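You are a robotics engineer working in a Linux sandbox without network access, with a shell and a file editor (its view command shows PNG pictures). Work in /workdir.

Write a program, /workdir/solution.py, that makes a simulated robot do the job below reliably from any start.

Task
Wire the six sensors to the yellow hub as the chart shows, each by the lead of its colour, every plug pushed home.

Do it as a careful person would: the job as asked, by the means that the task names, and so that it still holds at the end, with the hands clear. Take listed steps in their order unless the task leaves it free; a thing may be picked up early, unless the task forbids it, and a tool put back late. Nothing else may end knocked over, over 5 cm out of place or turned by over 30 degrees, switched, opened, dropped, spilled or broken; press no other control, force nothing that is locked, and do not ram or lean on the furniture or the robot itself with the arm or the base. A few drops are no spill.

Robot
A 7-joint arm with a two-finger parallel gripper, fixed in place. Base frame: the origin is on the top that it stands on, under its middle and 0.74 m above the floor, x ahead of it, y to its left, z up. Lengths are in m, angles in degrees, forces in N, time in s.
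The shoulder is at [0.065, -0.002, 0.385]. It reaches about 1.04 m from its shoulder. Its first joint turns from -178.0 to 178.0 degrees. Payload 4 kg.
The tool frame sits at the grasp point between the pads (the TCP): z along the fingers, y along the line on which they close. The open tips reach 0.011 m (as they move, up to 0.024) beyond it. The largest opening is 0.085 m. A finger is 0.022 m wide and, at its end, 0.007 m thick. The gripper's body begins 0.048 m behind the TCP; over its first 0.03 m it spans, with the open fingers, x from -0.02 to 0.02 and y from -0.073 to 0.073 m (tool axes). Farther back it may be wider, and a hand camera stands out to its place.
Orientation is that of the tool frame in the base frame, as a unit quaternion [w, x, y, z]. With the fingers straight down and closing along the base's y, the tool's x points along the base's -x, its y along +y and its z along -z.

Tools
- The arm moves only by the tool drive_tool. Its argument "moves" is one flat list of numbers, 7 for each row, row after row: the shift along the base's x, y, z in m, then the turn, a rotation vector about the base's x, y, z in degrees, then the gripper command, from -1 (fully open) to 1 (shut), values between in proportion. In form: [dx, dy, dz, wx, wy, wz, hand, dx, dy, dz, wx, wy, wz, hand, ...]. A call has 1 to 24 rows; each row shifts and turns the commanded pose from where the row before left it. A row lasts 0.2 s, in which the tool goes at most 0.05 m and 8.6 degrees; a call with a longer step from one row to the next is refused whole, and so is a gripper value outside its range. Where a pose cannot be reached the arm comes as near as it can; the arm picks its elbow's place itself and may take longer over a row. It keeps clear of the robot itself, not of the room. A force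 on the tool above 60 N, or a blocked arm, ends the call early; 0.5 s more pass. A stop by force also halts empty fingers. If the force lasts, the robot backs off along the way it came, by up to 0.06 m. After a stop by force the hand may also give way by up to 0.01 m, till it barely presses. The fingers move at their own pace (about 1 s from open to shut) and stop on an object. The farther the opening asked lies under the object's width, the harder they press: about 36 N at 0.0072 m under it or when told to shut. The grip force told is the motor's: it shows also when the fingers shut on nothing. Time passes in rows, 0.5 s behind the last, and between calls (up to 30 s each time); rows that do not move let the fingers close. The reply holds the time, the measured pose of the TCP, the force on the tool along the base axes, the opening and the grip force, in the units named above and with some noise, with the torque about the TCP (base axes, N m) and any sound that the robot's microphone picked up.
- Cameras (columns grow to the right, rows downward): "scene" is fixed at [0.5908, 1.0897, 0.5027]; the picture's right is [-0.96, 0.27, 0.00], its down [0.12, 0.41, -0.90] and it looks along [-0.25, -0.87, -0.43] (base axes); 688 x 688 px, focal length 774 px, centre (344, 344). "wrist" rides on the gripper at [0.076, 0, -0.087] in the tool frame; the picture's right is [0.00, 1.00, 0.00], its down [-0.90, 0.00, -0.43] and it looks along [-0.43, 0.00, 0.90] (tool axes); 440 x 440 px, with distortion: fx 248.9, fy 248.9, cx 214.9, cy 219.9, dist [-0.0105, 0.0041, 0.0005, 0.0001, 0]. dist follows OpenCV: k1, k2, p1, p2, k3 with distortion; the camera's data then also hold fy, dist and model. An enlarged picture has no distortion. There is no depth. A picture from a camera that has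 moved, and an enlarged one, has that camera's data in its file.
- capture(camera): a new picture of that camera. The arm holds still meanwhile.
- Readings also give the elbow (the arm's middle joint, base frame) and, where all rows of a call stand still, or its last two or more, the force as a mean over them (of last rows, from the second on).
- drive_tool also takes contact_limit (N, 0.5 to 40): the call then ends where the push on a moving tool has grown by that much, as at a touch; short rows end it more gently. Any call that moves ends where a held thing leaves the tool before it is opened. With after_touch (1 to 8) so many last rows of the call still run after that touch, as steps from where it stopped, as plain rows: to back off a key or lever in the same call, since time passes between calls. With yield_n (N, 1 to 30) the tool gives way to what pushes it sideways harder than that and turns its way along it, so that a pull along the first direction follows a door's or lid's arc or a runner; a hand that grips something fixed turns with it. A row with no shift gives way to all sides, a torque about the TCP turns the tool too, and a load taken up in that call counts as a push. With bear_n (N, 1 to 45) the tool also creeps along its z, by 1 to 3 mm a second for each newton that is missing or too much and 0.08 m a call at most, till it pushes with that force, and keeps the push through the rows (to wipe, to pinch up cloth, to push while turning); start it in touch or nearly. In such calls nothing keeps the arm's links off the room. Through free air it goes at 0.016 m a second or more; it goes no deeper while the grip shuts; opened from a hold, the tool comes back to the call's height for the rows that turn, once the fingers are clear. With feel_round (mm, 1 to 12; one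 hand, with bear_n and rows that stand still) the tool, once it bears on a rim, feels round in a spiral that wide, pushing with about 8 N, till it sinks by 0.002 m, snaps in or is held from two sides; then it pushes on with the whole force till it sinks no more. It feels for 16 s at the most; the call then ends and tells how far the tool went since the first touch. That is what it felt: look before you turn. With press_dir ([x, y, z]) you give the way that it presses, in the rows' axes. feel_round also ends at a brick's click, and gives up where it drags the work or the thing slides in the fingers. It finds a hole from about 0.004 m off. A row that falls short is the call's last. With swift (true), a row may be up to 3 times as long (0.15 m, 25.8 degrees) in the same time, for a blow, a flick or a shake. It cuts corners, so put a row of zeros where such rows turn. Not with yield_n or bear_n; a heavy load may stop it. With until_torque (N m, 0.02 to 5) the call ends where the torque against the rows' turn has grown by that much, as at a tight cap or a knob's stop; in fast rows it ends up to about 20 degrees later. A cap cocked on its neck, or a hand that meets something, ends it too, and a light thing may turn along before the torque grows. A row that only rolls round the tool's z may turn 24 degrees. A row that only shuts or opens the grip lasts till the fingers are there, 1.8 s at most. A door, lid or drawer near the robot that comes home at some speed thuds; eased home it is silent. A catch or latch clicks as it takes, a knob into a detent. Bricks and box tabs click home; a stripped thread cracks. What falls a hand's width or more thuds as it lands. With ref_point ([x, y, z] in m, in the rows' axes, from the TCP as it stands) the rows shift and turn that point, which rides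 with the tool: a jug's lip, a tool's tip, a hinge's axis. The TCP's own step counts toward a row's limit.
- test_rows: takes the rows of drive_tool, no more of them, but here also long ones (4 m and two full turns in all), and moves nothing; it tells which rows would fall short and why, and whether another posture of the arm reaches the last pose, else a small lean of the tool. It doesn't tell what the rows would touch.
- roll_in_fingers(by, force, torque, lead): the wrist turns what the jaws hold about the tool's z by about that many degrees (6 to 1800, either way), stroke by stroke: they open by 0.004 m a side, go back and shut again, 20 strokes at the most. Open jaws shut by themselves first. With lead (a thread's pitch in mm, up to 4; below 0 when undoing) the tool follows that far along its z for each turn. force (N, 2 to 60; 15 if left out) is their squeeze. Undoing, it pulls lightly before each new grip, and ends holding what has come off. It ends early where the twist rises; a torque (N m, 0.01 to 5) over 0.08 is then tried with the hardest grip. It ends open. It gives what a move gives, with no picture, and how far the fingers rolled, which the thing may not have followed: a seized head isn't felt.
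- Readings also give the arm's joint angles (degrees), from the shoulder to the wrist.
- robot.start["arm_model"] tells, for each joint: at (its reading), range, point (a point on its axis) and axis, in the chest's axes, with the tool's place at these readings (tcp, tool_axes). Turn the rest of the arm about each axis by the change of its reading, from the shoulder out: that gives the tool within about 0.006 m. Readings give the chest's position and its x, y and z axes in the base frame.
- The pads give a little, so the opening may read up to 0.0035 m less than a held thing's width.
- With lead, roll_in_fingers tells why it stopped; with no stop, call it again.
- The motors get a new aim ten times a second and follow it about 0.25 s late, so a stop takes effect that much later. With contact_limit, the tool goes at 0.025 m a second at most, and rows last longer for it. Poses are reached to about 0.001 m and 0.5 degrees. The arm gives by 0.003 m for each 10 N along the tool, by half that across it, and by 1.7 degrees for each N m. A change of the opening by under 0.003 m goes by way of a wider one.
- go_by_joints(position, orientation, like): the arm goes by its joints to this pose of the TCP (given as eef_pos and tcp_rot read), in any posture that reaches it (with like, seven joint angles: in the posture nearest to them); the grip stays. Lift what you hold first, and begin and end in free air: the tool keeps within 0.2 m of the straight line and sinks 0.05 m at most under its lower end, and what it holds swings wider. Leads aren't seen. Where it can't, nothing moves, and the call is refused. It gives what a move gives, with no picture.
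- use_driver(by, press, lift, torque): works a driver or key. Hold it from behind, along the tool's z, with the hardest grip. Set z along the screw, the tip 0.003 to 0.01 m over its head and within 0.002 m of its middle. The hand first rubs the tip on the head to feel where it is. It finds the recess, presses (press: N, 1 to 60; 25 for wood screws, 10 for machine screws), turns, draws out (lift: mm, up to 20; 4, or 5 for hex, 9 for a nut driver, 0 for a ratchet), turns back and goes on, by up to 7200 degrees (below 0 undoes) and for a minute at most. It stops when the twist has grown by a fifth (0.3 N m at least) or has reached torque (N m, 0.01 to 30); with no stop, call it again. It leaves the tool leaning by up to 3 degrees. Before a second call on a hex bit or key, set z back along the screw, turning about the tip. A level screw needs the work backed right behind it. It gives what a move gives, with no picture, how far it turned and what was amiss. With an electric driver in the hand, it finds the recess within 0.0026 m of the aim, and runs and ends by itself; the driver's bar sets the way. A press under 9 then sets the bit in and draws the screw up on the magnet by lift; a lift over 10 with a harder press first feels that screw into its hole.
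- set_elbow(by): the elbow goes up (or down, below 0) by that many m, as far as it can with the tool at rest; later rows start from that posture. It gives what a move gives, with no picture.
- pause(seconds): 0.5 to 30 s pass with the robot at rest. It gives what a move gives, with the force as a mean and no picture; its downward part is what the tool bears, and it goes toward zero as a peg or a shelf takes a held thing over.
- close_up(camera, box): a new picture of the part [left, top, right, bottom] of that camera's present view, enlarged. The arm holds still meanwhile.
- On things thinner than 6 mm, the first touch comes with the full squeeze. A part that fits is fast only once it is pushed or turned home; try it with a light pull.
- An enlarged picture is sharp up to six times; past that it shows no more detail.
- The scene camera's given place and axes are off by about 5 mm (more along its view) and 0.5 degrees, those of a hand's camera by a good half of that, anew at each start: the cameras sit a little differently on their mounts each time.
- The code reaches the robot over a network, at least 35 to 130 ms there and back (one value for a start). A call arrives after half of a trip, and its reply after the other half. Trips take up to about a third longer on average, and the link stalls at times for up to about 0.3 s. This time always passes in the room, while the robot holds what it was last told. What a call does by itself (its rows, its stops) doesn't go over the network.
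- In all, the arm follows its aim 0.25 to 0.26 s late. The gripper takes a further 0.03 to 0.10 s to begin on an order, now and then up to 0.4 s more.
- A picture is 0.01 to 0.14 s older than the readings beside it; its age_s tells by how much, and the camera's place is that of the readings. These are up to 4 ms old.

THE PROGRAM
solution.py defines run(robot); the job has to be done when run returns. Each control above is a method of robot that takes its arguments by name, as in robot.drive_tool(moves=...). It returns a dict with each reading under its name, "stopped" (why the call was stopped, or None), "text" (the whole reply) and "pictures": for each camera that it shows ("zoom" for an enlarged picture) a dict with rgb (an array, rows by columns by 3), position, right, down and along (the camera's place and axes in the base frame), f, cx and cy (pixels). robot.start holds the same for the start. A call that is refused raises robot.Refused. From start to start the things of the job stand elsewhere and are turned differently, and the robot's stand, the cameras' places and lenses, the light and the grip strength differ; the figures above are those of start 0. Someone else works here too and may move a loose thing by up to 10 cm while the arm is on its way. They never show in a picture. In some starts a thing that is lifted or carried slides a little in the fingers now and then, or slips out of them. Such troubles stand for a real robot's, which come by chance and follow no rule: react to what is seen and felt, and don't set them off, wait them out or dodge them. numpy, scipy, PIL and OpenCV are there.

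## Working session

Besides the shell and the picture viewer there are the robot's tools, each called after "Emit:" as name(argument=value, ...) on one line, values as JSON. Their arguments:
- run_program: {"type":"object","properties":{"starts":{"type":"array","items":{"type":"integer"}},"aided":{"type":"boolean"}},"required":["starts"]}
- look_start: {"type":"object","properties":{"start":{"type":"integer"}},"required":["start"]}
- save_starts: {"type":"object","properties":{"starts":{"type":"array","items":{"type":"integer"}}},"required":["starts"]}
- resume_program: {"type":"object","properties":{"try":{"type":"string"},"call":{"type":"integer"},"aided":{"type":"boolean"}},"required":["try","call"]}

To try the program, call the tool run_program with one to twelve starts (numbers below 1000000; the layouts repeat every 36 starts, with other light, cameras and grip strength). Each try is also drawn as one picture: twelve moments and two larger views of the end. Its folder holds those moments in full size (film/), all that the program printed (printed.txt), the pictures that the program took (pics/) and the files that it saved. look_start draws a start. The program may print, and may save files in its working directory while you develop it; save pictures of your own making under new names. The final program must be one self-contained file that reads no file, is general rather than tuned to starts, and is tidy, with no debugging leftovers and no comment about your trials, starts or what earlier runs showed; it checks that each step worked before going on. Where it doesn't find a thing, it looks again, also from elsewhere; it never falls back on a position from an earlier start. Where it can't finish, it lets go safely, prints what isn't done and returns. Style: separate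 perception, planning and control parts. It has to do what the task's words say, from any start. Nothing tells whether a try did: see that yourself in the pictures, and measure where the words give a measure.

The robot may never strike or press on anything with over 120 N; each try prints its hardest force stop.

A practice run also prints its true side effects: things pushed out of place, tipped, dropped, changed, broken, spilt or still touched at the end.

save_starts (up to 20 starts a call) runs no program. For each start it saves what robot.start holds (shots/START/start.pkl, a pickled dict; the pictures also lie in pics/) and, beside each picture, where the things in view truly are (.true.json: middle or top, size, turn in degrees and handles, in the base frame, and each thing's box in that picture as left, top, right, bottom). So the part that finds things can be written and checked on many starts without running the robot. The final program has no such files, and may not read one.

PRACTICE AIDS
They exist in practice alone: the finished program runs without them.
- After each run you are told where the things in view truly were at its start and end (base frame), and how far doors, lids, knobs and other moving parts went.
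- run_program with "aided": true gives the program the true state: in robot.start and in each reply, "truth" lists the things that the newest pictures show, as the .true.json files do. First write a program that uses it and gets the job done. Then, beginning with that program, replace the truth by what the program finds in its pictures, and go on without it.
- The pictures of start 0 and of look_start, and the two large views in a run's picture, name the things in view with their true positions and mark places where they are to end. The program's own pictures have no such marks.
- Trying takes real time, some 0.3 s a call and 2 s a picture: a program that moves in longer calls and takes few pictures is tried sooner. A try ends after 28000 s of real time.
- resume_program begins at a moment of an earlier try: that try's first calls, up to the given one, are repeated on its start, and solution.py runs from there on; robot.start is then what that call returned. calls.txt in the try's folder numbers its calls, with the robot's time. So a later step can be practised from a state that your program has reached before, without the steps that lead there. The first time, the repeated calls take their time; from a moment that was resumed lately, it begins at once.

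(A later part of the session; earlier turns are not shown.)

View /workdir/v/wr.jpg

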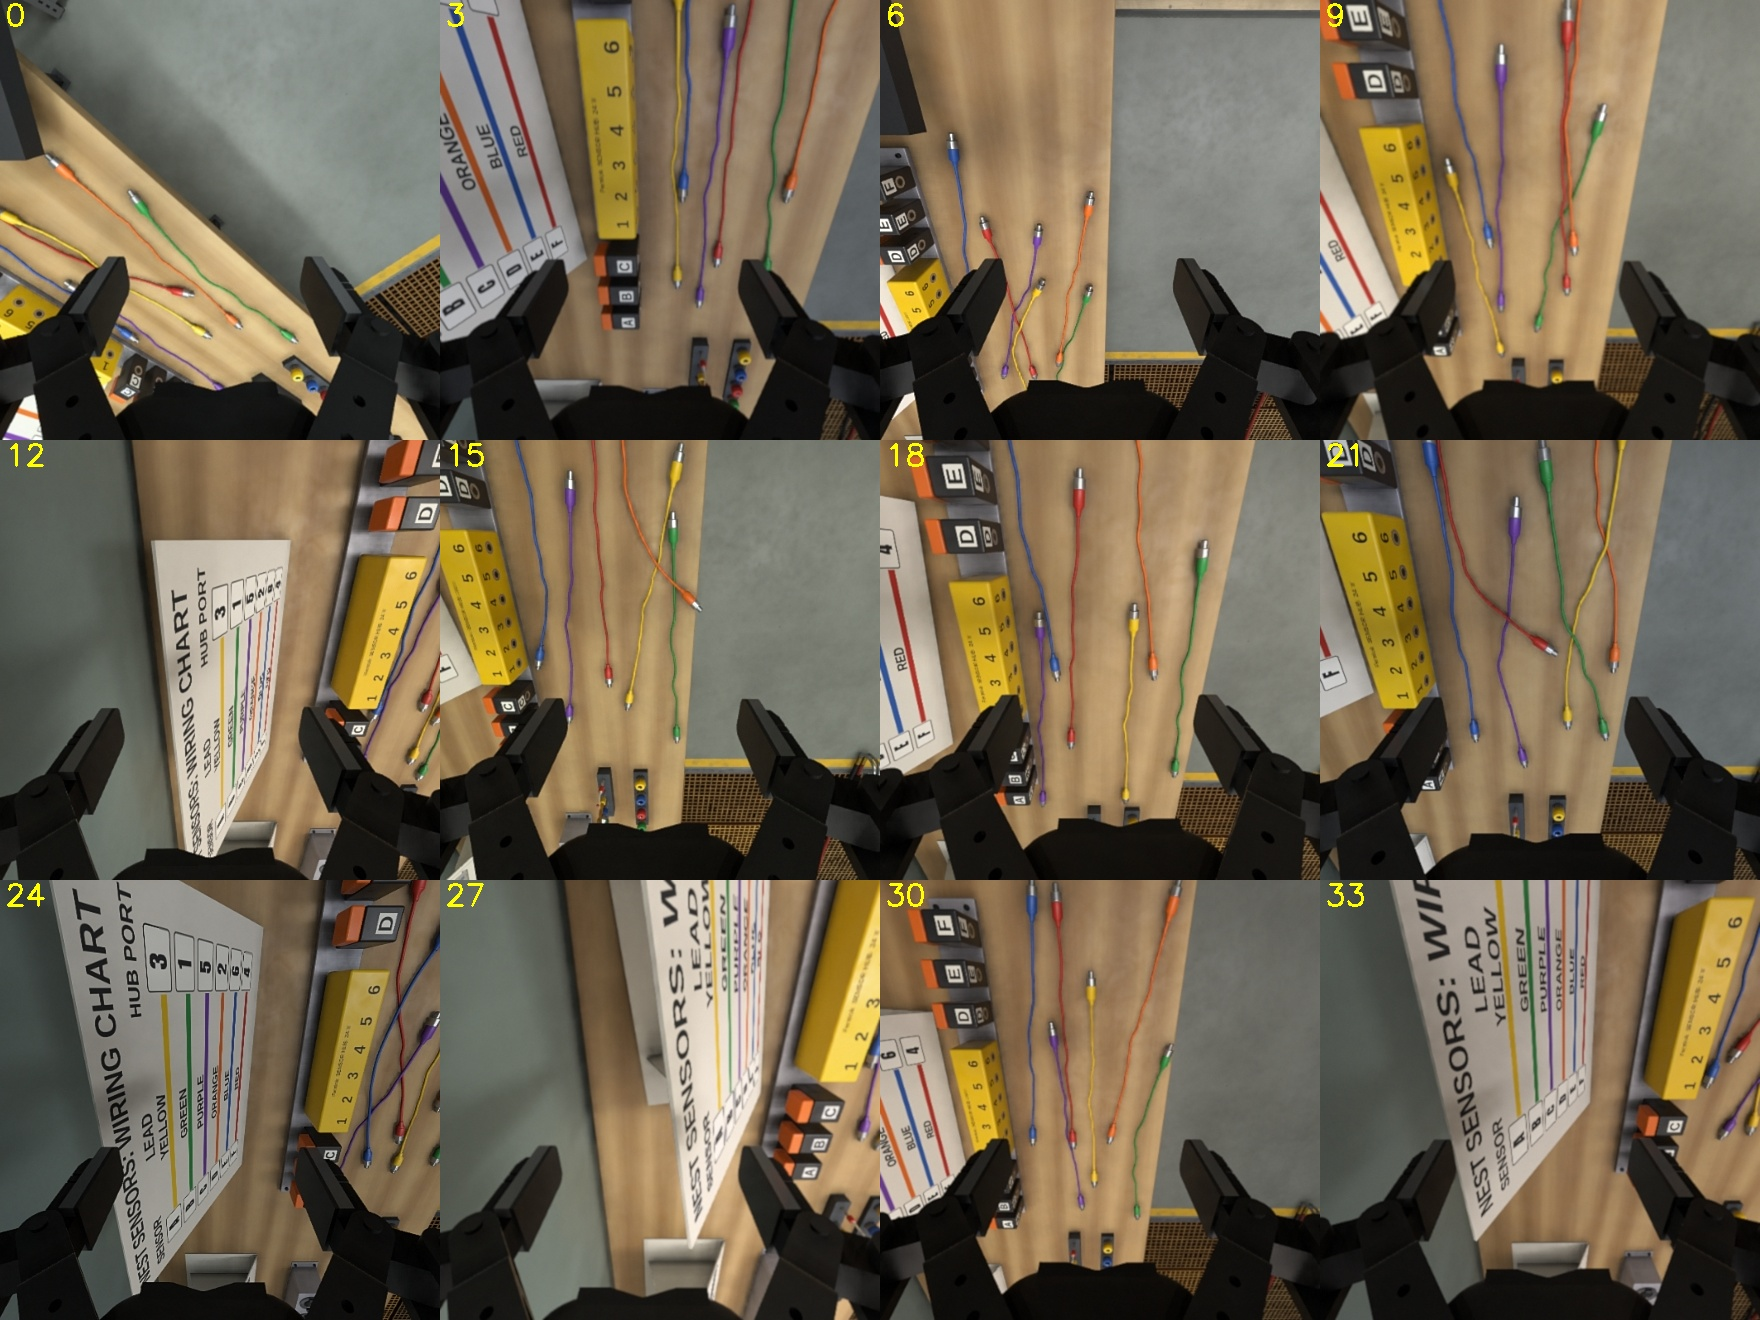

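```bash
cd /workdir
python3 - <<'E'
import pickle, numpy as np, cv2
def ray(c,u,v):
    return c['along']+c['right']*(u-c['cx'])/c['f']+c['down']*(v-c['cy'])/c['f']
for s in range(36):
    d=pickle.load(open(f'shots/{s}/start.pkl','rb'))
    c=d['pictures']['scene']; hsv=cv2.cvtColor(c['rgb'],cv2.COLOR_RGB2HSV)
    m=((hsv[...,0]>=19)&(hsv[...,0]<=32)&(hsv[...,1]>170)&(hsv[...,2]>70)).astype(np.uint8)
    m=cv2.morphologyEx(m,cv2.MORPH_CLOSE,np.ones((3,3)));m=cv2.morphologyEx(m,cv2.MORPH_OPEN,np.ones((7,7)))
    n,l,st,ce=cv2.connectedComponentsWithStats(m)
    o=[]
    for i in 1+np.argsort(-st[1:,4])[:3]:
        r=ray(c,*ce[i]); t=(0.04-c['position'][2])/r[2]; p=c['position']+t*r
        o.append((p.round(3).tolist(),round(float(st[i,4]*(t/c['f'])**2),4)))
    print(s,o)
E
```

```text
0 [([0.468, 0.135, 0.04], 0.014), ([0.601, 0.632, 0.04], 0.0002), ([0.688, 0.564, 0.04], 0.0002)]
1 [([0.363, -0.32, 0.04], 0.0155), ([0.883, -0.454, 0.04], 0.0004), ([0.799, -0.553, 0.04], 0.0003)]
2 [([0.455, 0.081, 0.04], 0.0161), ([0.907, 0.348, 0.04], 0.0005), ([0.929, 0.243, 0.04], 0.0002)]
3 [([0.48, 0.156, 0.04], 0.0142), ([0.937, 0.306, 0.04], 0.0002), ([0.739, 0.283, 0.04], 0.0002)]
4 [([0.453, 0.087, 0.04], 0.0147), ([0.913, 0.35, 0.04], 0.0004), ([0.928, 0.242, 0.04], 0.0002)]
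5 [([0.446, 0.197, 0.04], 0.0122), ([0.926, 0.456, 0.04], 0.0004), ([0.937, 0.355, 0.04], 0.0002)]
6 [([0.468, 0.107, 0.04], 0.0145), ([0.912, 0.36, 0.04], 0.0004), ([0.931, 0.256, 0.04], 0.0002)]
7 [([0.53, 0.216, 0.04], 0.0163), ([0.965, 0.473, 0.04], 0.0005), ([0.866, 0.472, 0.04], 0.0003)]
8 [([0.443, 0.211, 0.04], 0.0118), ([0.92, 0.469, 0.04], 0.0005), ([0.914, 0.35, 0.04], 0.0002)]
9 [([0.502, 0.124, 0.04], 0.0121), ([0.98, 0.386, 0.04], 0.0004), ([0.98, 0.274, 0.04], 0.0002)]
10 [([0.52, 0.112, 0.04], 0.0162), ([0.959, 0.37, 0.04], 0.0004), ([0.979, 0.248, 0.04], 0.0003)]
11 [([0.448, 0.187, 0.04], 0.0163), ([0.901, 0.457, 0.04], 0.0004), ([0.677, 0.473, 0.04], 0.0002)]
12 [([0.539, -0.072, 0.04], 0.0176), ([0.573, 0.557, 0.04], 0.0029), ([0.404, 0.211, 0.04], 0.0002)]
13 [([0.481, 0.134, 0.04], 0.0108), ([0.965, 0.395, 0.04], 0.0004), ([0.966, 0.292, 0.04], 0.0002)]
14 [([0.468, 0.12, 0.04], 0.0054), ([-13.635, 5.137, 0.04], 0.5043), ([24.216, -7.497, 0.04], 0.7954)]
15 [([0.448, 0.031, 0.04], 0.0174), ([0.898, 0.305, 0.04], 0.0005), ([0.676, 0.309, 0.04], 0.0003)]
16 [([0.539, 0.21, 0.04], 0.0155), ([0.536, 0.757, 0.04], 0.0032), ([0.313, 0.448, 0.04], 0.0002)]
17 [([0.111, -0.442, 0.04], 0.0113), ([3.537, 8.915, 0.04], 0.3365), ([0.358, -0.912, 0.04], 0.0004)]
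18 [([0.431, 0.19, 0.04], 0.0127), ([16.262, -2.429, 0.04], 0.5147), ([0.913, 0.454, 0.04], 0.0004)]
19 [([0.354, 0.065, 0.04], 0.012), ([-7.521, 0.164, 0.04], 0.027), ([-19.593, -1.22, 0.04], 0.0939)]
20 [([0.493, 0.134, 0.04], 0.0177), ([0.95, 0.409, 0.04], 0.0005), ([0.752, 0.382, 0.04], 0.0002)]
21 [([0.485, 0.104, 0.04], 0.0167), ([1.02, 0.732, 0.04], 0.0098), ([0.558, 0.694, 0.04], 0.0044)]
22 [([0.498, 0.036, 0.04], 0.0142), ([0.962, 0.307, 0.04], 0.0004), ([0.972, 0.193, 0.04], 0.0002)]
23 [([0.454, 0.101, 0.04], 0.0145), ([0.907, 0.358, 0.04], 0.0005), ([0.844, 0.326, 0.04], 0.0002)]
24 [([0.551, 0.186, 0.04], 0.0171), ([0.676, 0.807, 0.04], 0.003), ([0.957, 0.456, 0.04], 0.0003)]
25 [([0.504, 0.195, 0.04], 0.0137), ([0.96, 0.457, 0.04], 0.0004), ([0.976, 0.351, 0.04], 0.0002)]
26 [([0.458, 0.109, 0.04], 0.0119), ([0.916, 0.361, 0.04], 0.0004), ([0.925, 0.256, 0.04], 0.0002)]
27 [([0.454, 0.19, 0.04], 0.0165), ([0.905, 0.461, 0.04], 0.0004), ([0.737, 0.419, 0.04], 0.0002)]
28 [([0.495, 0.188, 0.04], 0.0134), ([0.965, 0.452, 0.04], 0.0005), ([0.975, 0.345, 0.04], 0.0002)]
29 [([-0.066, 0.569, 0.04], 0.0068), ([0.512, 0.166, 0.04], 0.0142), ([0.593, 0.874, 0.04], 0.0035)]
30 [([0.47, 0.109, 0.04], 0.0147), ([0.917, 0.362, 0.04], 0.0004), ([0.937, 0.257, 0.04], 0.0001)]
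31 [([0.442, 0.142, 0.04], 0.0118), ([-7.431, 2.933, 0.04], 0.2478), ([-25.473, 8.937, 0.04], 1.2955)]
32 [([0.462, 0.211, 0.04], 0.0165), ([0.792, 0.448, 0.04], 0.0003), ([0.415, 0.425, 0.04], 0.0003)]
33 [([0.539, 0.053, 0.04], 0.0141), ([0.523, 0.585, 0.04], 0.003), ([0.522, 0.749, 0.04], 0.0009)]
34 [([0.504, 0.043, 0.04], 0.0175), ([0.951, 0.313, 0.04], 0.0005), ([0.842, 0.301, 0.04], 0.0003)]
35 [([0.514, 0.084, 0.04], 0.0158), ([0.963, 0.354, 0.04], 0.0005), ([0.905, 0.328, 0.04], 0.0002)]
```

```bash
cd /workdir; mkdir -p dev; cat > dev/lib0.py <<'E'
import numpy as np, pickle, time
from scipy.spatial.transform import Rotation as Rot
def quatR(q): return Rot.from_quat([q[1],q[2],q[3],q[0]]).as_matrix()
def toolR(yaw,pitch=0):
    c,s=np.cos(np.radians(yaw)),np.sin(np.radians(yaw))
    x=np.array([c,s,0]);z=np.array([0,0,-1.]);y=np.cross(z,x)
    return np.column_stack([x,y,z])@Rot.from_euler('y',-pitch,degrees=True).as_matrix()
class Arm:
    def __init__(s,robot):
        s.r=robot; s.hand=-1; s.log=[]; s.up(robot.start)
    def up(s,o):
        s.o=o; s.p=np.array(o['eef_pos']); s.R=quatR(o['tcp_rot']); return o
    def move(s,p,R=None,hand=None,step=0.045,ang=8,**k):
        if hand is not None: s.hand=hand
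        R=s.R if R is None else R
        d=np.array(p)-s.p; w=Rot.from_matrix(R@s.R.T).as_rotvec(degrees=True)
        n=int(max(1,np.ceil(np.linalg.norm(d)/step),np.ceil(np.linalg.norm(w)/ang)))
        row=list(map(float,d/n))+list(map(float,w/n))+[s.hand]
        while n>0:
            m=min(n,24); n-=m
            o=s.up(s.r.drive_tool(moves=row*m,**k))
            if o['stopped']: print('STOP',o['stopped']); break
        print('move err',((s.p-p)*1000).round(1),np.round(Rot.from_matrix(R@s.R.T).as_rotvec(degrees=True),2),o['t'],o['force'],o['joint angles'],list(o.get('pictures',{})))
        return o
    def pic(s,cam='wrist',box=None):
        o=s.r.capture(camera=cam) if box is None else s.r.close_up(camera=cam,box=list(box))
        s.log.append(o); return o
    def save(s): pickle.dump(s.log,open('log.pkl','wb'))
E
cat dev/lib0.py > solution.py; cat >> solution.py <<'E'
def run(robot):
    a=Arm(robot)
    o=a.move([0.48,0.30,0.30],toolR(90)); print(o['text'])
    o=a.pic(); print(o['text'], o.keys(), o['pictures'].keys())
    a.move([0.48,0.28,0.14],toolR(90,15))
    a.pic()
    o=a.pic('wrist',[110,60,330,280]); print(o['text'],{k:(v if k!='rgb' else v.shape) for k,v in o['pictures']['zoom'].items()})
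    a.move([0.48,0.26,0.08],toolR(90,40))
    a.pic()
    o=a.pic('wrist',[180,100,253,173]);print(o['text'],{k:(v if k!='rgb' else v.shape) for k,v in o['pictures']['zoom'].items()})
    a.move([0.66,0.26,0.08],toolR(90,40))
    a.pic()
    a.move([0.32,0.26,0.08],toolR(90,40))
    a.pic()
    a.move([0.48,0.26,0.15],toolR(90,50))
    a.pic()
    a.move([0.48,0.30,0.15],toolR(90,0),hand=0.6)
    a.move([0.48,0.30,0.15],toolR(90,0),hand=0.6)
    o=a.pic(); print(o['text'])
    o=a.pic('wrist',[0,0,440,440]);print(o['text'],{k:(v if k!='rgb' else v.shape) for k,v in o['pictures']['zoom'].items()})
    o=a.pic('scene',[0,0,688,688]);print(o['text'],{k:(v if k!='rgb' else v.shape) for k,v in o['pictures']['zoom'].items()})
    a.save()
E
```

```text
(no output)
```

Emit:
run_program(starts=[3])

```text
start 3: the program ran to its end; ended at 16 s after 19 calls; force stops 0; side effects: none; picture: runs/003_start3/film.png
truly, at the start (base frame, m): yellow lead middle [0.506, 0.247, 0.003]; yellow plug middle [0.71, 0.256, 0.008], turned 88.0 degrees; yellow plug middle [0.301, 0.242, 0.008], turned 88.0 degrees; green lead middle [0.488, 0.392, 0.003]; green plug middle [0.691, 0.414, 0.008], turned 93.0 degrees; green plug middle [0.284, 0.372, 0.008], turned 92.0 degrees; purple lead middle [0.552, 0.3, 0.003]; purple plug middle [0.757, 0.3, 0.008], turned 86.0 degrees; purple plug middle [0.348, 0.304, 0.008], turned 86.0 degrees; orange lead middle [0.334, 0.427, 0.003]; orange plug middle [0.539, 0.42, 0.008], turned 84.0 degrees; orange plug middle [0.13, 0.436, 0.008], turned 84.0 degrees; blue lead middle [0.333, 0.26, 0.003]; blue plug middle [0.538, 0.258, 0.008], turned 85.0 degrees; blue plug middle [0.129, 0.264, 0.008], turned 85.0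 degrees; red lead middle [0.458, 0.324, 0.003]
truly, at the end (base frame, m): yellow lead middle [0.506, 0.247, 0.003]; yellow plug middle [0.71, 0.256, 0.008], turned 88.0 degrees; yellow plug middle [0.301, 0.242, 0.008], turned 88.0 degrees; green lead middle [0.488, 0.392, 0.003]; green plug middle [0.691, 0.414, 0.008], turned 93.0 degrees; green plug middle [0.284, 0.372, 0.008], turned 92.0 degrees; purple lead middle [0.552, 0.3, 0.003]; purple plug middle [0.757, 0.3, 0.008], turned 86.0 degrees; purple plug middle [0.348, 0.304, 0.008], turned 86.0 degrees; orange lead middle [0.334, 0.427, 0.003]; orange plug middle [0.539, 0.42, 0.008], turned 84.0 degrees; orange plug middle [0.13, 0.436, 0.008], turned 84.0 degrees; blue lead middle [0.333, 0.26, 0.003]; blue plug middle [0.538, 0.258, 0.008], turned 85.0 degrees; blue plug middle [0.129, 0.264, 0.008], turned 85.0 degrees; red lead middle [0.458, 0.324, 0.003]
.0
eef_pos: [0.4809, 0.3014, 0.2988]
tcp_rot: [-0.001, 0.707, 0.707, -0.001]
force: [0.4, -0.3, 0.4]
torque: [-0.02, -0.03, 0.01]
width: 0.0853
gripper_force: 0.1
joint angles: [28.6, 34.1, -11.4, 80.4, 6.8, 66.4, 49.2]
elbow: [0.2679, 0.1053, 0.7334]
joints allow a turn about the tool's z of: [270.0, -160.0]
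chest position: [0.0001, -0.0, 0.3848]
chest axes: [[1.0, 0.0, 0.0], [0.0, 1.0, 0.0], [0.0, 0.0, 1.0]]
taken dict_keys(['stopped', 'text', 'taken', 'pictures']) dict_keys(['wrist'])
move err [1.1 2.1 0.2] [-0.13  0.06 -0.17] 4.4 [-0.5, 0.9, -0.6] [38.2, 50.6, -4.3, 82.3, 17.2, 58.3, 38.6] []
1.99 times; it has an f, cx and cy of its own {'position': array([0.4805, 0.3781, 0.2046]), 'right': array([1.    , 0.0033, 0.0017]), 'down': array([ 0.0014, -0.7613,  0.6484]), 'along': array([ 0.0034, -0.6484, -0.7613]), 'f': 495.0, 'cx': 209.8, 'cy': 319.9, 'age_s': 0.052, 'rgb': (440, 440, 3)}
move err [-1.5 -3.3  1.7] [0.02 0.18 0.02] 5.9 [0.4, 0.8, -0.1] [49.6, 68.8, 5.0, 65.3, 22.2, 77.8, 32.4] []
6.00 times; it has an f, cx and cy of its own {'position': array([0.4783, 0.3713, 0.099 ]), 'right': array([ 1.    , -0.0012,  0.0019]), 'down': array([-0.0022, -0.4144,  0.9101]), 'along': array([-3.000e-04, -9.101e-01, -4.144e-01]), 'f': 1492.9, 'cx': 210.2, 'cy': 721.4, 'age_s': 0.032, 'rgb': (440, 440, 3)}
move err [-28.2  -0.8   0.8] [0.13 0.28 0.07] 8.5 [-0.7, -0.1, 0.8] [38.9, 94.0, 9.6, 2.6, 22.5, 107.9, 54.8] []
move err [-3.3 -0.4 -1.1] [-0.31  0.25 -0.26] 11.4 [-0.3, 1.2, 0.3] [62.4, 60.8, 2.8, 89.5, 17.9, 66.2, 17.3] []
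move err [ 3.5  1.9 -1.1] [-0.13 -0.29  0.14] 12.9 [0.9, -0.6, -0.4] [52.3, 70.3, 7.4, 54.2, 24.1, 95.2, 36.0] []
move err [-2.3 -2.2  0.6] [ 0.41  0.08 -0.16] 14.9 [0.7, 0.2, 0.2] [30.4, 45.0, -8.4, 91.1, 9.0, 44.8, 47.2] []
move err [ 0.2 -0.6 -0.1] [-0.08 -0.24 -0.  ] 15.7 [0.2, -0.4, -0.4] [29.8, 45.3, -8.9, 90.6, 8.6, 44.9, 47.7] []
taken
0.99 times; it has an f, cx and cy of its own {'position': array([0.4808, 0.3755, 0.2369]), 'right': array([ 1.    , -0.0013, -0.0026]), 'down': array([-0.    , -0.9032,  0.4293]), 'along': array([-0.0029, -0.4293, -0.9032]), 'f': 247.1, 'cx': 214.9, 'cy': 220.2, 'age_s': 0.026, 'rgb': (440, 440, 3)}
1.00 times; it has an f, cx and cy of its own {'position': array([1.1742, 0.6586, 0.4964]), 'right': array([-0.3919,  0.92  ,  0.    ]), 'down': array([ 0.4249,  0.181 , -0.887 ]), 'along': array([-0.816 , -0.3476, -0.4618]), 'f': 712.3, 'cx': 344.0, 'cy': 344.0, 'age_s': 0.044, 'rgb': (688, 688, 3)}
```

```bash
cd /workdir; ls -R runs/003_start3 | head -60; cat runs/003_start3/calls.txt | cut -c1-200 | head -8; head -20 runs/003_start3/printed.txt; python3 - <<'E'
import pickle,cv2,numpy as np,glob
L=pickle.load(open(glob.glob('/workdir/runs/003_start3/**/log.pkl',recursive=True)[0],'rb'))
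ims=[cv2.resize(list(o['pictures'].values())[0]['rgb'][:,:,::-1],(600,600),interpolation=cv2.INTER_CUBIC) for o in L[:9]]
cv2.imwrite('v/a.jpg',np.vstack([np.hstack(ims[i*3:i*3+3]) for i in range(3)]))
E
```

```text
runs/003_start3:
calls.txt
film
film.png
log.pkl
pics
printed.txt
solution.py

runs/003_start3/film:
00_0s.png
01_0s.png
02_6s.png
03_6s.png
04_6s.png
05_6s.png
06_11s.png
07_11s.png
08_11s.png
09_11s.png
10_16s.png
11_16s.png

runs/003_start3/pics:
000_scene.json
000_scene.png
000_wrist.json
000_wrist.png
002_wrist.json
002_wrist.png
004_wrist.json
004_wrist.png
005_zoom.json
005_zoom.png
008_wrist.json
008_wrist.png
009_zoom.json
009_zoom.png
011_wrist.json
011_wrist.png
014_wrist.json
014_wrist.png
016_wrist.json
016_wrist.png
019_wrist.json
019_wrist.png
020_zoom.json
020_zoom.png
021_zoom.json
021_zoom.png
1 3.0 s drive_tool
2 3.0 s capture
3 4.4 s drive_tool
4 4.5 s capture
5 4.5 s close_up
6 5.9 s drive_tool
7 6.0 s capture
8 6.1 s close_up
move err [ 0.9  1.4 -1.2] [-0.   -0.16 -0.  ] 3.0 [0.4, -0.3, 0.4] [28.6, 34.1, -11.4, 80.4, 6.8, 66.4, 49.2] []
t: 3.0
eef_pos: [0.4809, 0.3014, 0.2988]
tcp_rot: [-0.001, 0.707, 0.707, -0.001]
force: [0.4, -0.3, 0.4]
torque: [-0.02, -0.03, 0.01]
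width: 0.0853
gripper_force: 0.1
joint angles: [28.6, 34.1, -11.4, 80.4, 6.8, 66.4, 49.2]
elbow: [0.2679, 0.1053, 0.7334]
joints allow a turn about the tool's z of: [270.0, -160.0]
chest position: [0.0001, -0.0, 0.3848]
chest axes: [[1.0, 0.0, 0.0], [0.0, 1.0, 0.0], [0.0, 0.0, 1.0]]
taken dict_keys(['stopped', 'text', 'taken', 'pictures']) dict_keys(['wrist'])
move err [1.1 2.1 0.2] [-0.13  0.06 -0.17] 4.4 [-0.5, 0.9, -0.6] [38.2, 50.6, -4.3, 82.3, 17.2, 58.3, 38.6] []
1.99 times; it has an f, cx and cy of its own {'position': array([0.4805, 0.3781, 0.2046]), 'right': array([1.    , 0.0033, 0.0017]), 'down': array([ 0.0014, -0.7613,  0.6484]), 'along': array([ 0.0034, -0.6484, -0.7613]), 'f': 495.0, 'cx': 209.8, 'cy': 319.9, 'age_s': 0.052, 'rgb': (440, 440, 3)}
move err [-1.5 -3.3  1.7] [0.02 0.18 0.02] 5.9 [0.4, 0.8, -0.1] [49.6, 68.8, 5.0, 65.3, 22.2, 77.8, 32.4] []
6.00 times; it has an f, cx and cy of its own {'position': array([0.4783, 0.3713, 0.099 ]), 'right': array([ 1.    , -0.0012,  0.0019]), 'down': array([-0.0022, -0.4144,  0.9101]), 'along': array([-3.000e-04, -9.101e-01, -4.144e-01]), 'f': 1492.9, 'cx': 210.2, 'cy': 721.4, 'age_s': 0.032, 'rgb': (440, 440, 3)}
move err [-28.2  -0.8   0.8] [0.13 0.28 0.07] 8.5 [-0.7, -0.1, 0.8] [38.9, 94.0, 9.6, 2.6, 22.5, 107.9, 54.8] []
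move err [-3.3 -0.4 -1.1] [-0.31  0.25 -0.26] 11.4 [-0.3, 1.2, 0.3] [62.4, 60.8, 2.8, 89.5, 17.9, 66.2, 17.3] []
```

View /workdir/v/a.jpg

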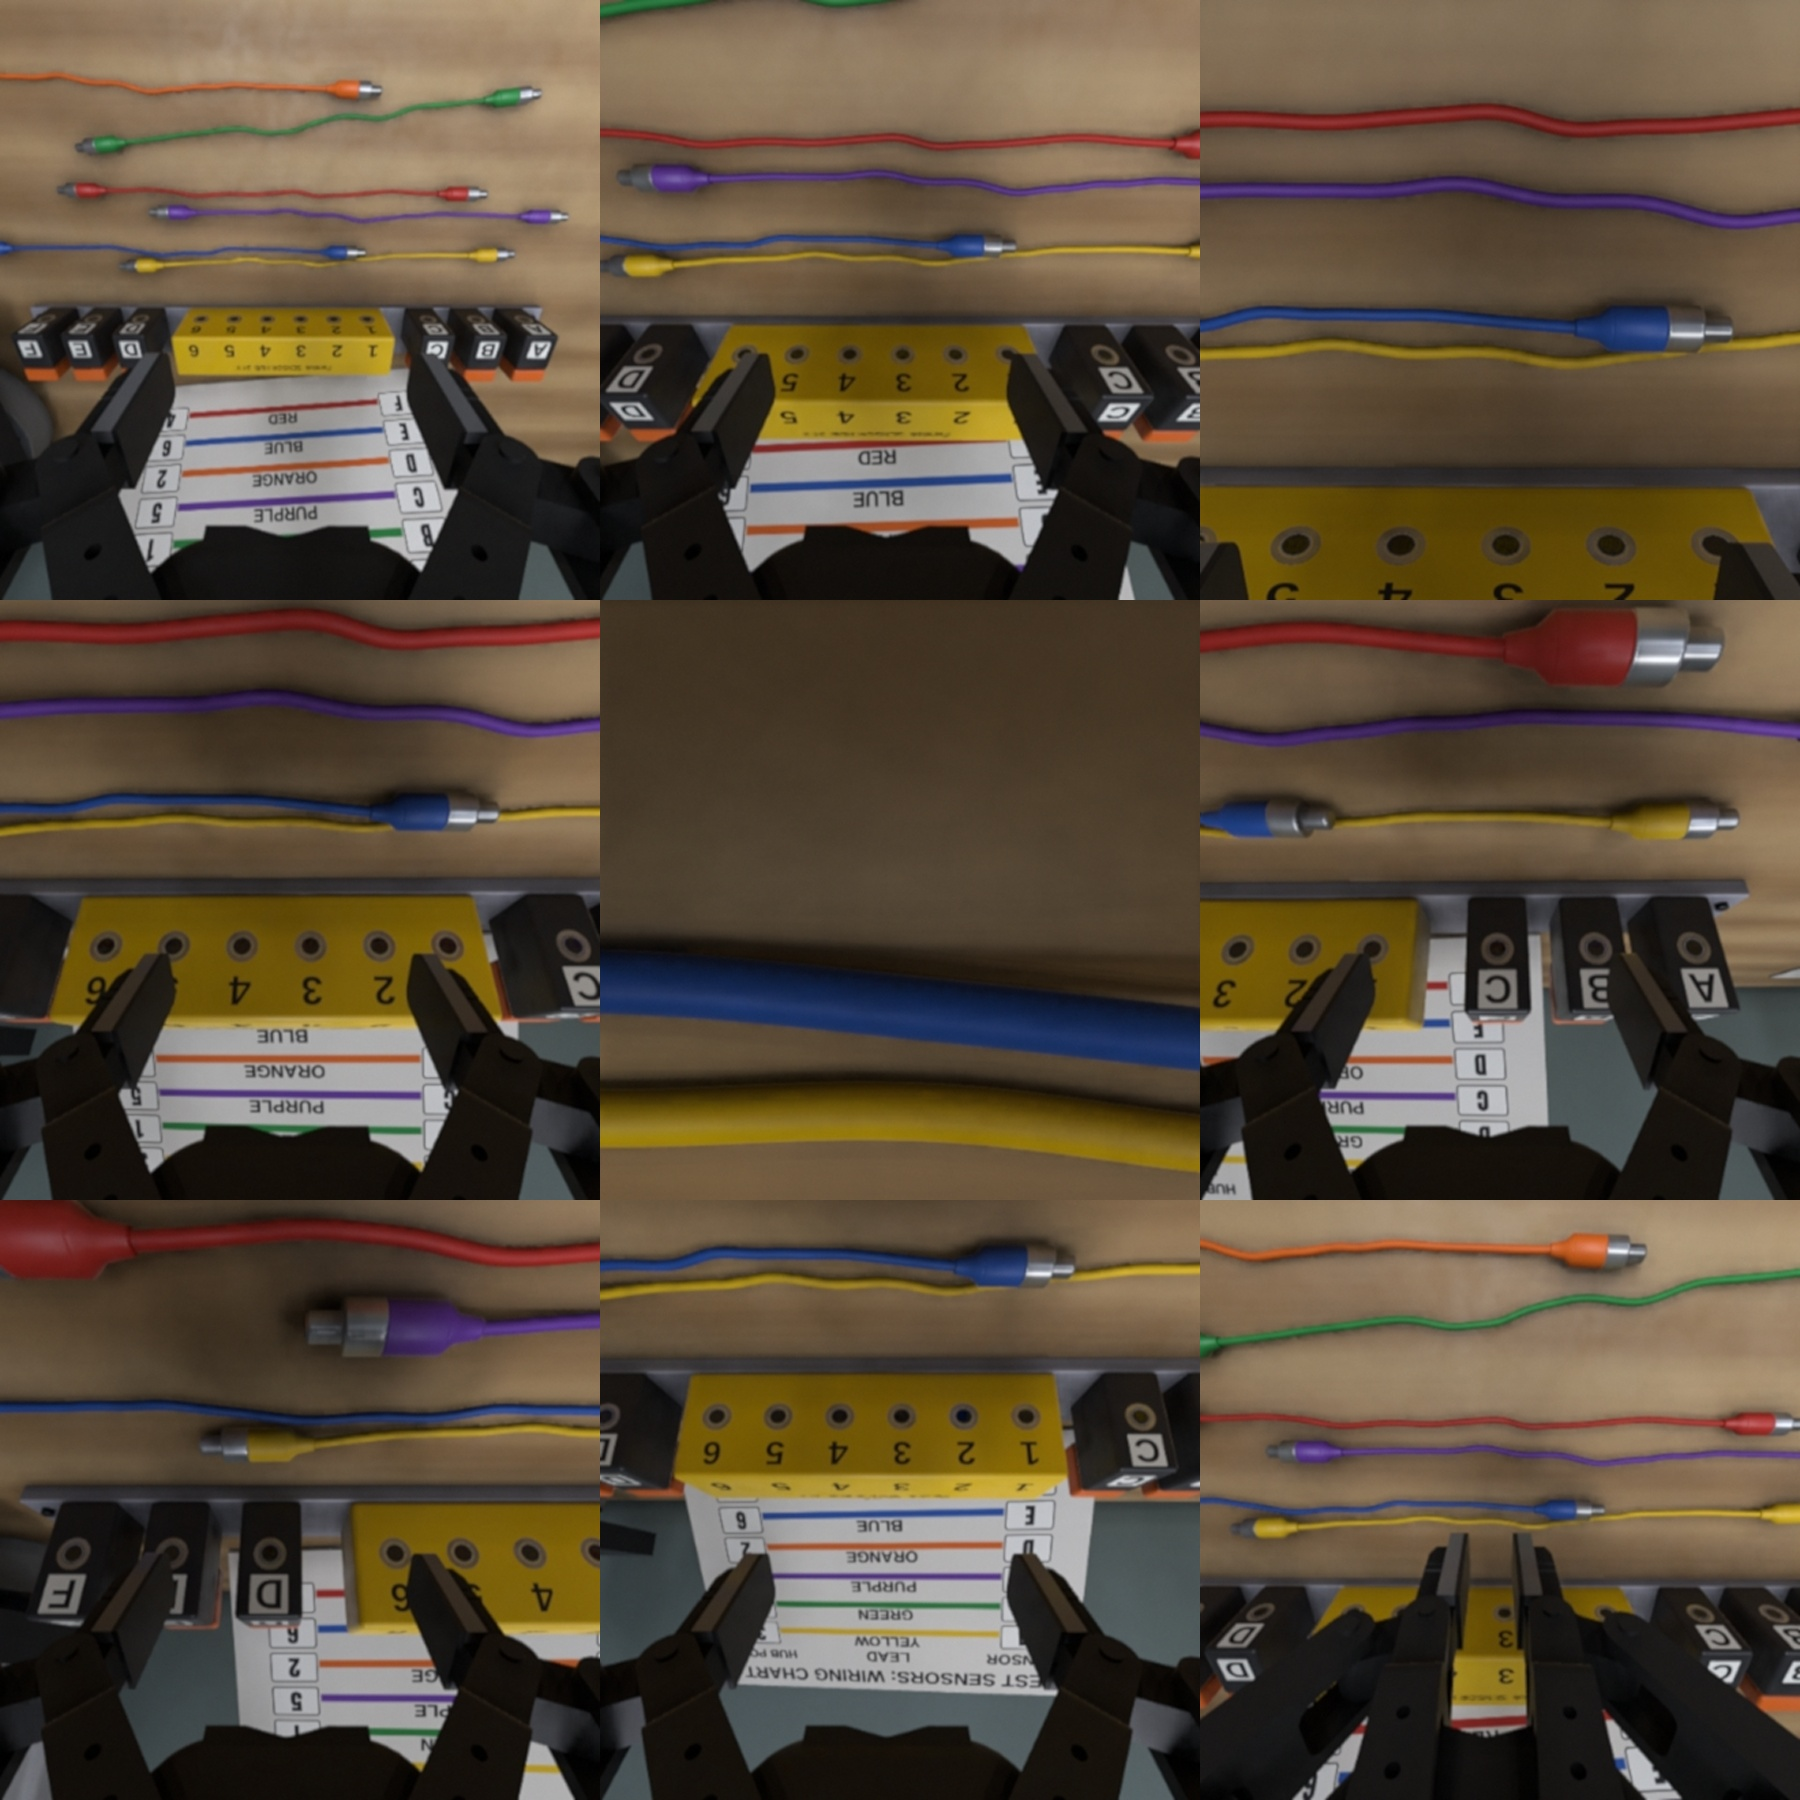

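```bash
cd /workdir; cat > dev/geo0.py <<'E'
import pickle,cv2,numpy as np
def proj(c,P):
    d=np.asarray(P)-c['position']; z=d@c['along']; x=d@c['right']/z; y=d@c['down']/z
    if 'dist' in c:
        k1,k2,p1,p2,k3=c['dist']; r=x*x+y*y; g=1+k1*r+k2*r*r
        x,y=x*g+2*p1*x*y+p2*(r+2*x*x),y*g+p1*(r+2*y*y)+2*p2*x*y
    return np.stack([c['cx']+c['f']*x,c['cy']+c['f']*y],-1)
def ray(c,u,v): return c['along']+c['right']*(u-c['cx'])/c['f']+c['down']*(v-c['cy'])/c['f']
def tri(obs):
    A=np.zeros((3,3));b=np.zeros(3)
    for c,u,v in obs:
        r=ray(c,u,v);r/=np.linalg.norm(r);M=np.eye(3)-np.outer(r,r);A+=M;b+=M@c['position']
    return np.linalg.solve(A,b)
def rect(c,o,a,b,w,h,res):
    g=np.stack(np.meshgrid(np.arange(w),np.arange(h)),-1)*res
    P=np.array(o)+g[...,:1]*np.array(a)+g[...,1:]*np.array(b)
    m=proj(c,P).astype(np.float32)
    return cv2.remap(c['rgb'],m[...,0],m[...,1],cv2.INTER_CUBIC)
E
python3 - <<'E'
import sys; sys.path.insert(0,'dev')
from geo0 import *
L=[list(o['pictures'].values())[0] for o in pickle.load(open('runs/003_start3/log.pkl','rb'))]
k=440/600
for n,obs in {'6':[(0,198,318),(3,106,346),(7,116,216),(6,394,353)],'1':[(0,368,319),(3,447,345),(7,425,216),(5,174,348)],'3':[(0,300,319),(1,302,354),(3,310,346),(7,301,216),(5,38,350)],
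 'C':[(0,427,321),(5,297,349),(7,541,217),(1,512,356)],'D':[(0,139,320),(6,270,354),(1,49,355),(7,3,217)],'A':[(0,524,321),(5,492,348)],'B':[(0,475,321),(5,394,348)],'F':[(0,41,320),(6,72,353)],'E':[(0,90,320),(6,171,354)]}.items():
    print(n,tri([(L[i],u*k,v*k) for i,u,v in obs]).round(4))
ims=[rect(L[i],[0.2,0.181,0.08],[1,0,0],[0,0,-1],1800,280,0.0003) for i in (0,1,3,5,6,7)]
cv2.imwrite('v/a.jpg',np.vstack(ims)[:,:,::-1])
E
```

```text
6 [0.3737 0.1904 0.0446]
1 [0.565  0.1891 0.0439]
3 [0.4883 0.1896 0.0443]
C [0.6348 0.1899 0.0458]
D [0.3046 0.1889 0.0447]
A [0.7447 0.1878 0.0445]
B [0.6892 0.1876 0.044 ]
F [0.1925 0.189  0.0443]
E [0.2487 0.1896 0.0451]
```

View /workdir/v/a.jpg

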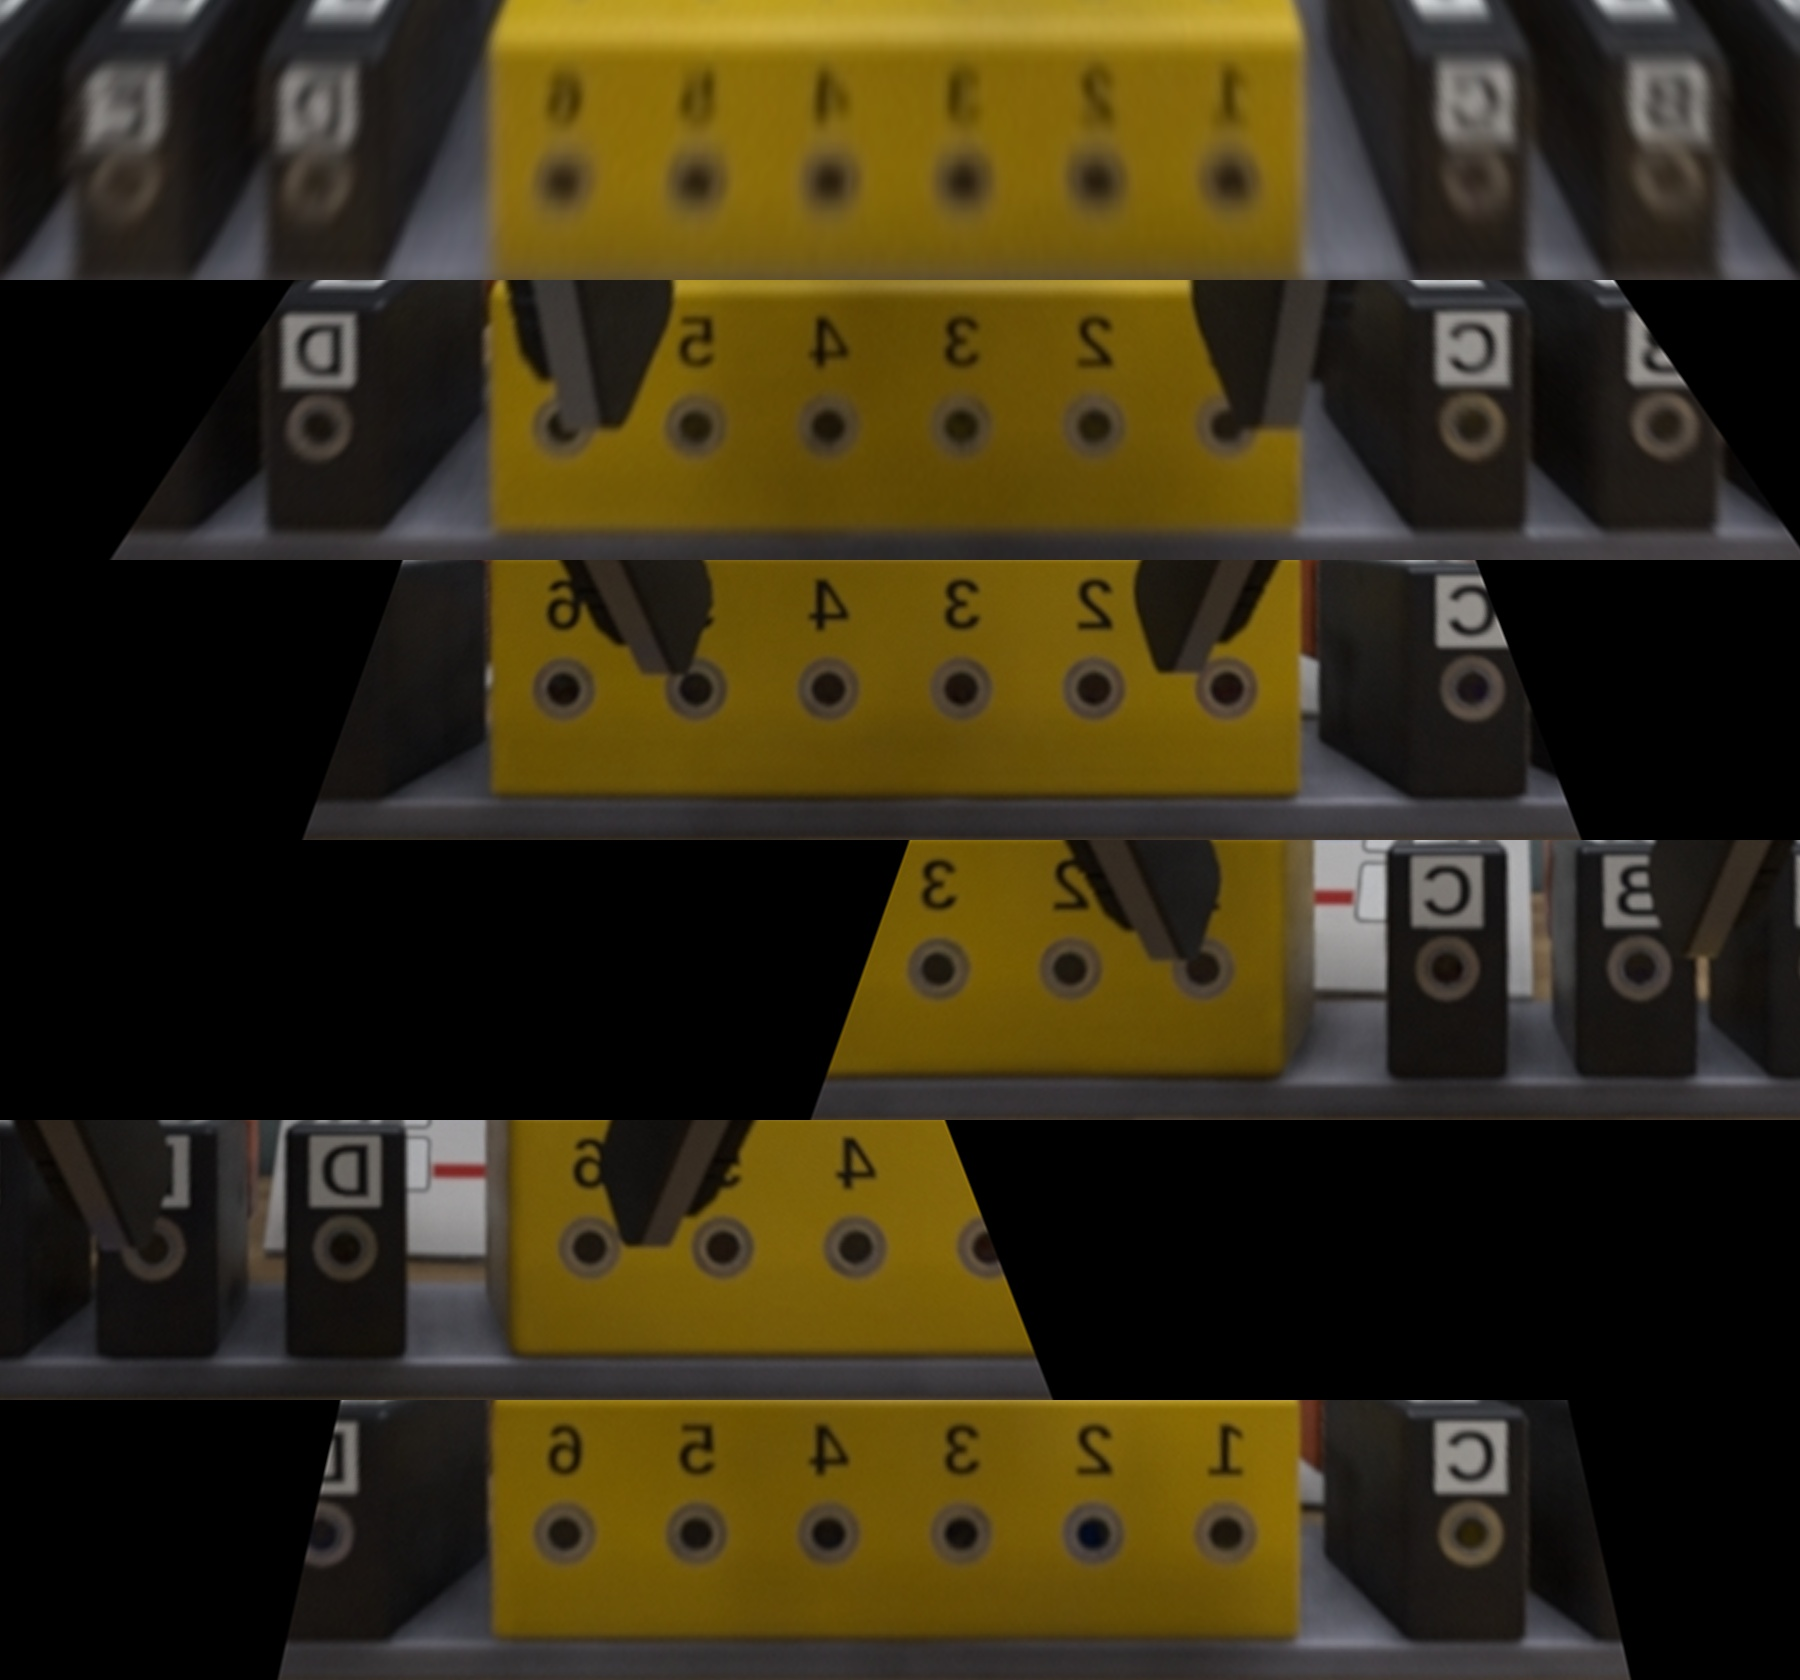

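```bash
cd /workdir; python3 - <<'E'
import sys; sys.path.insert(0,'dev')
from geo0 import *
L=[list(o['pictures'].values())[0] for o in pickle.load(open('runs/003_start3/log.pkl','rb'))]
def grid(im,o,res,step,sx=1,sy=1):
    im=im.copy()
    for k in range(0,im.shape[1],int(round(step/res))):
        cv2.line(im,(k,0),(k,12),(0,255,255),1); cv2.putText(im,'%d'%round(1000*(o[0]+sx*k*res)),(k+2,22),0,0.4,(0,255,255),1)
    for k in range(0,im.shape[0],int(round(step/res))):
        cv2.line(im,(0,k),(im.shape[1],k),(0,160,160),1); cv2.putText(im,'%d'%round(1000*(o[1]+sy*k*res)),(2,k-2),0,0.4,(0,255,255),1)
    return im
a=grid(rect(L[7],[0.29,0.189,0.1],[1,0,0],[0,0,-1],1800,500,0.0002),[0.29,0.1],0.0002,0.01,1,-1)
b=grid(rect(L[0],[0.11,0.2,0.081],[1,0,0],[0,-1,0],1800,300,0.0004),[0.11,0.2],0.0004,0.02,1,-1)
c=grid(rect(L[6],[0.29,0.32,0.0075],[1,0,0],[0,-1,0],900,350,0.0001),[0.29,0.32],0.0001,0.005,1,-1)
d=grid(rect(L[5],[0.63,0.35,0.0075],[1,0,0],[0,-1,0],900,350,0.0001),[0.63,0.35],0.0001,0.005,1,-1)
cv2.imwrite('v/a.jpg',np.vstack([a,b,np.hstack([c,d])])[:,:,::-1])
E
```

```text
(no output)
```

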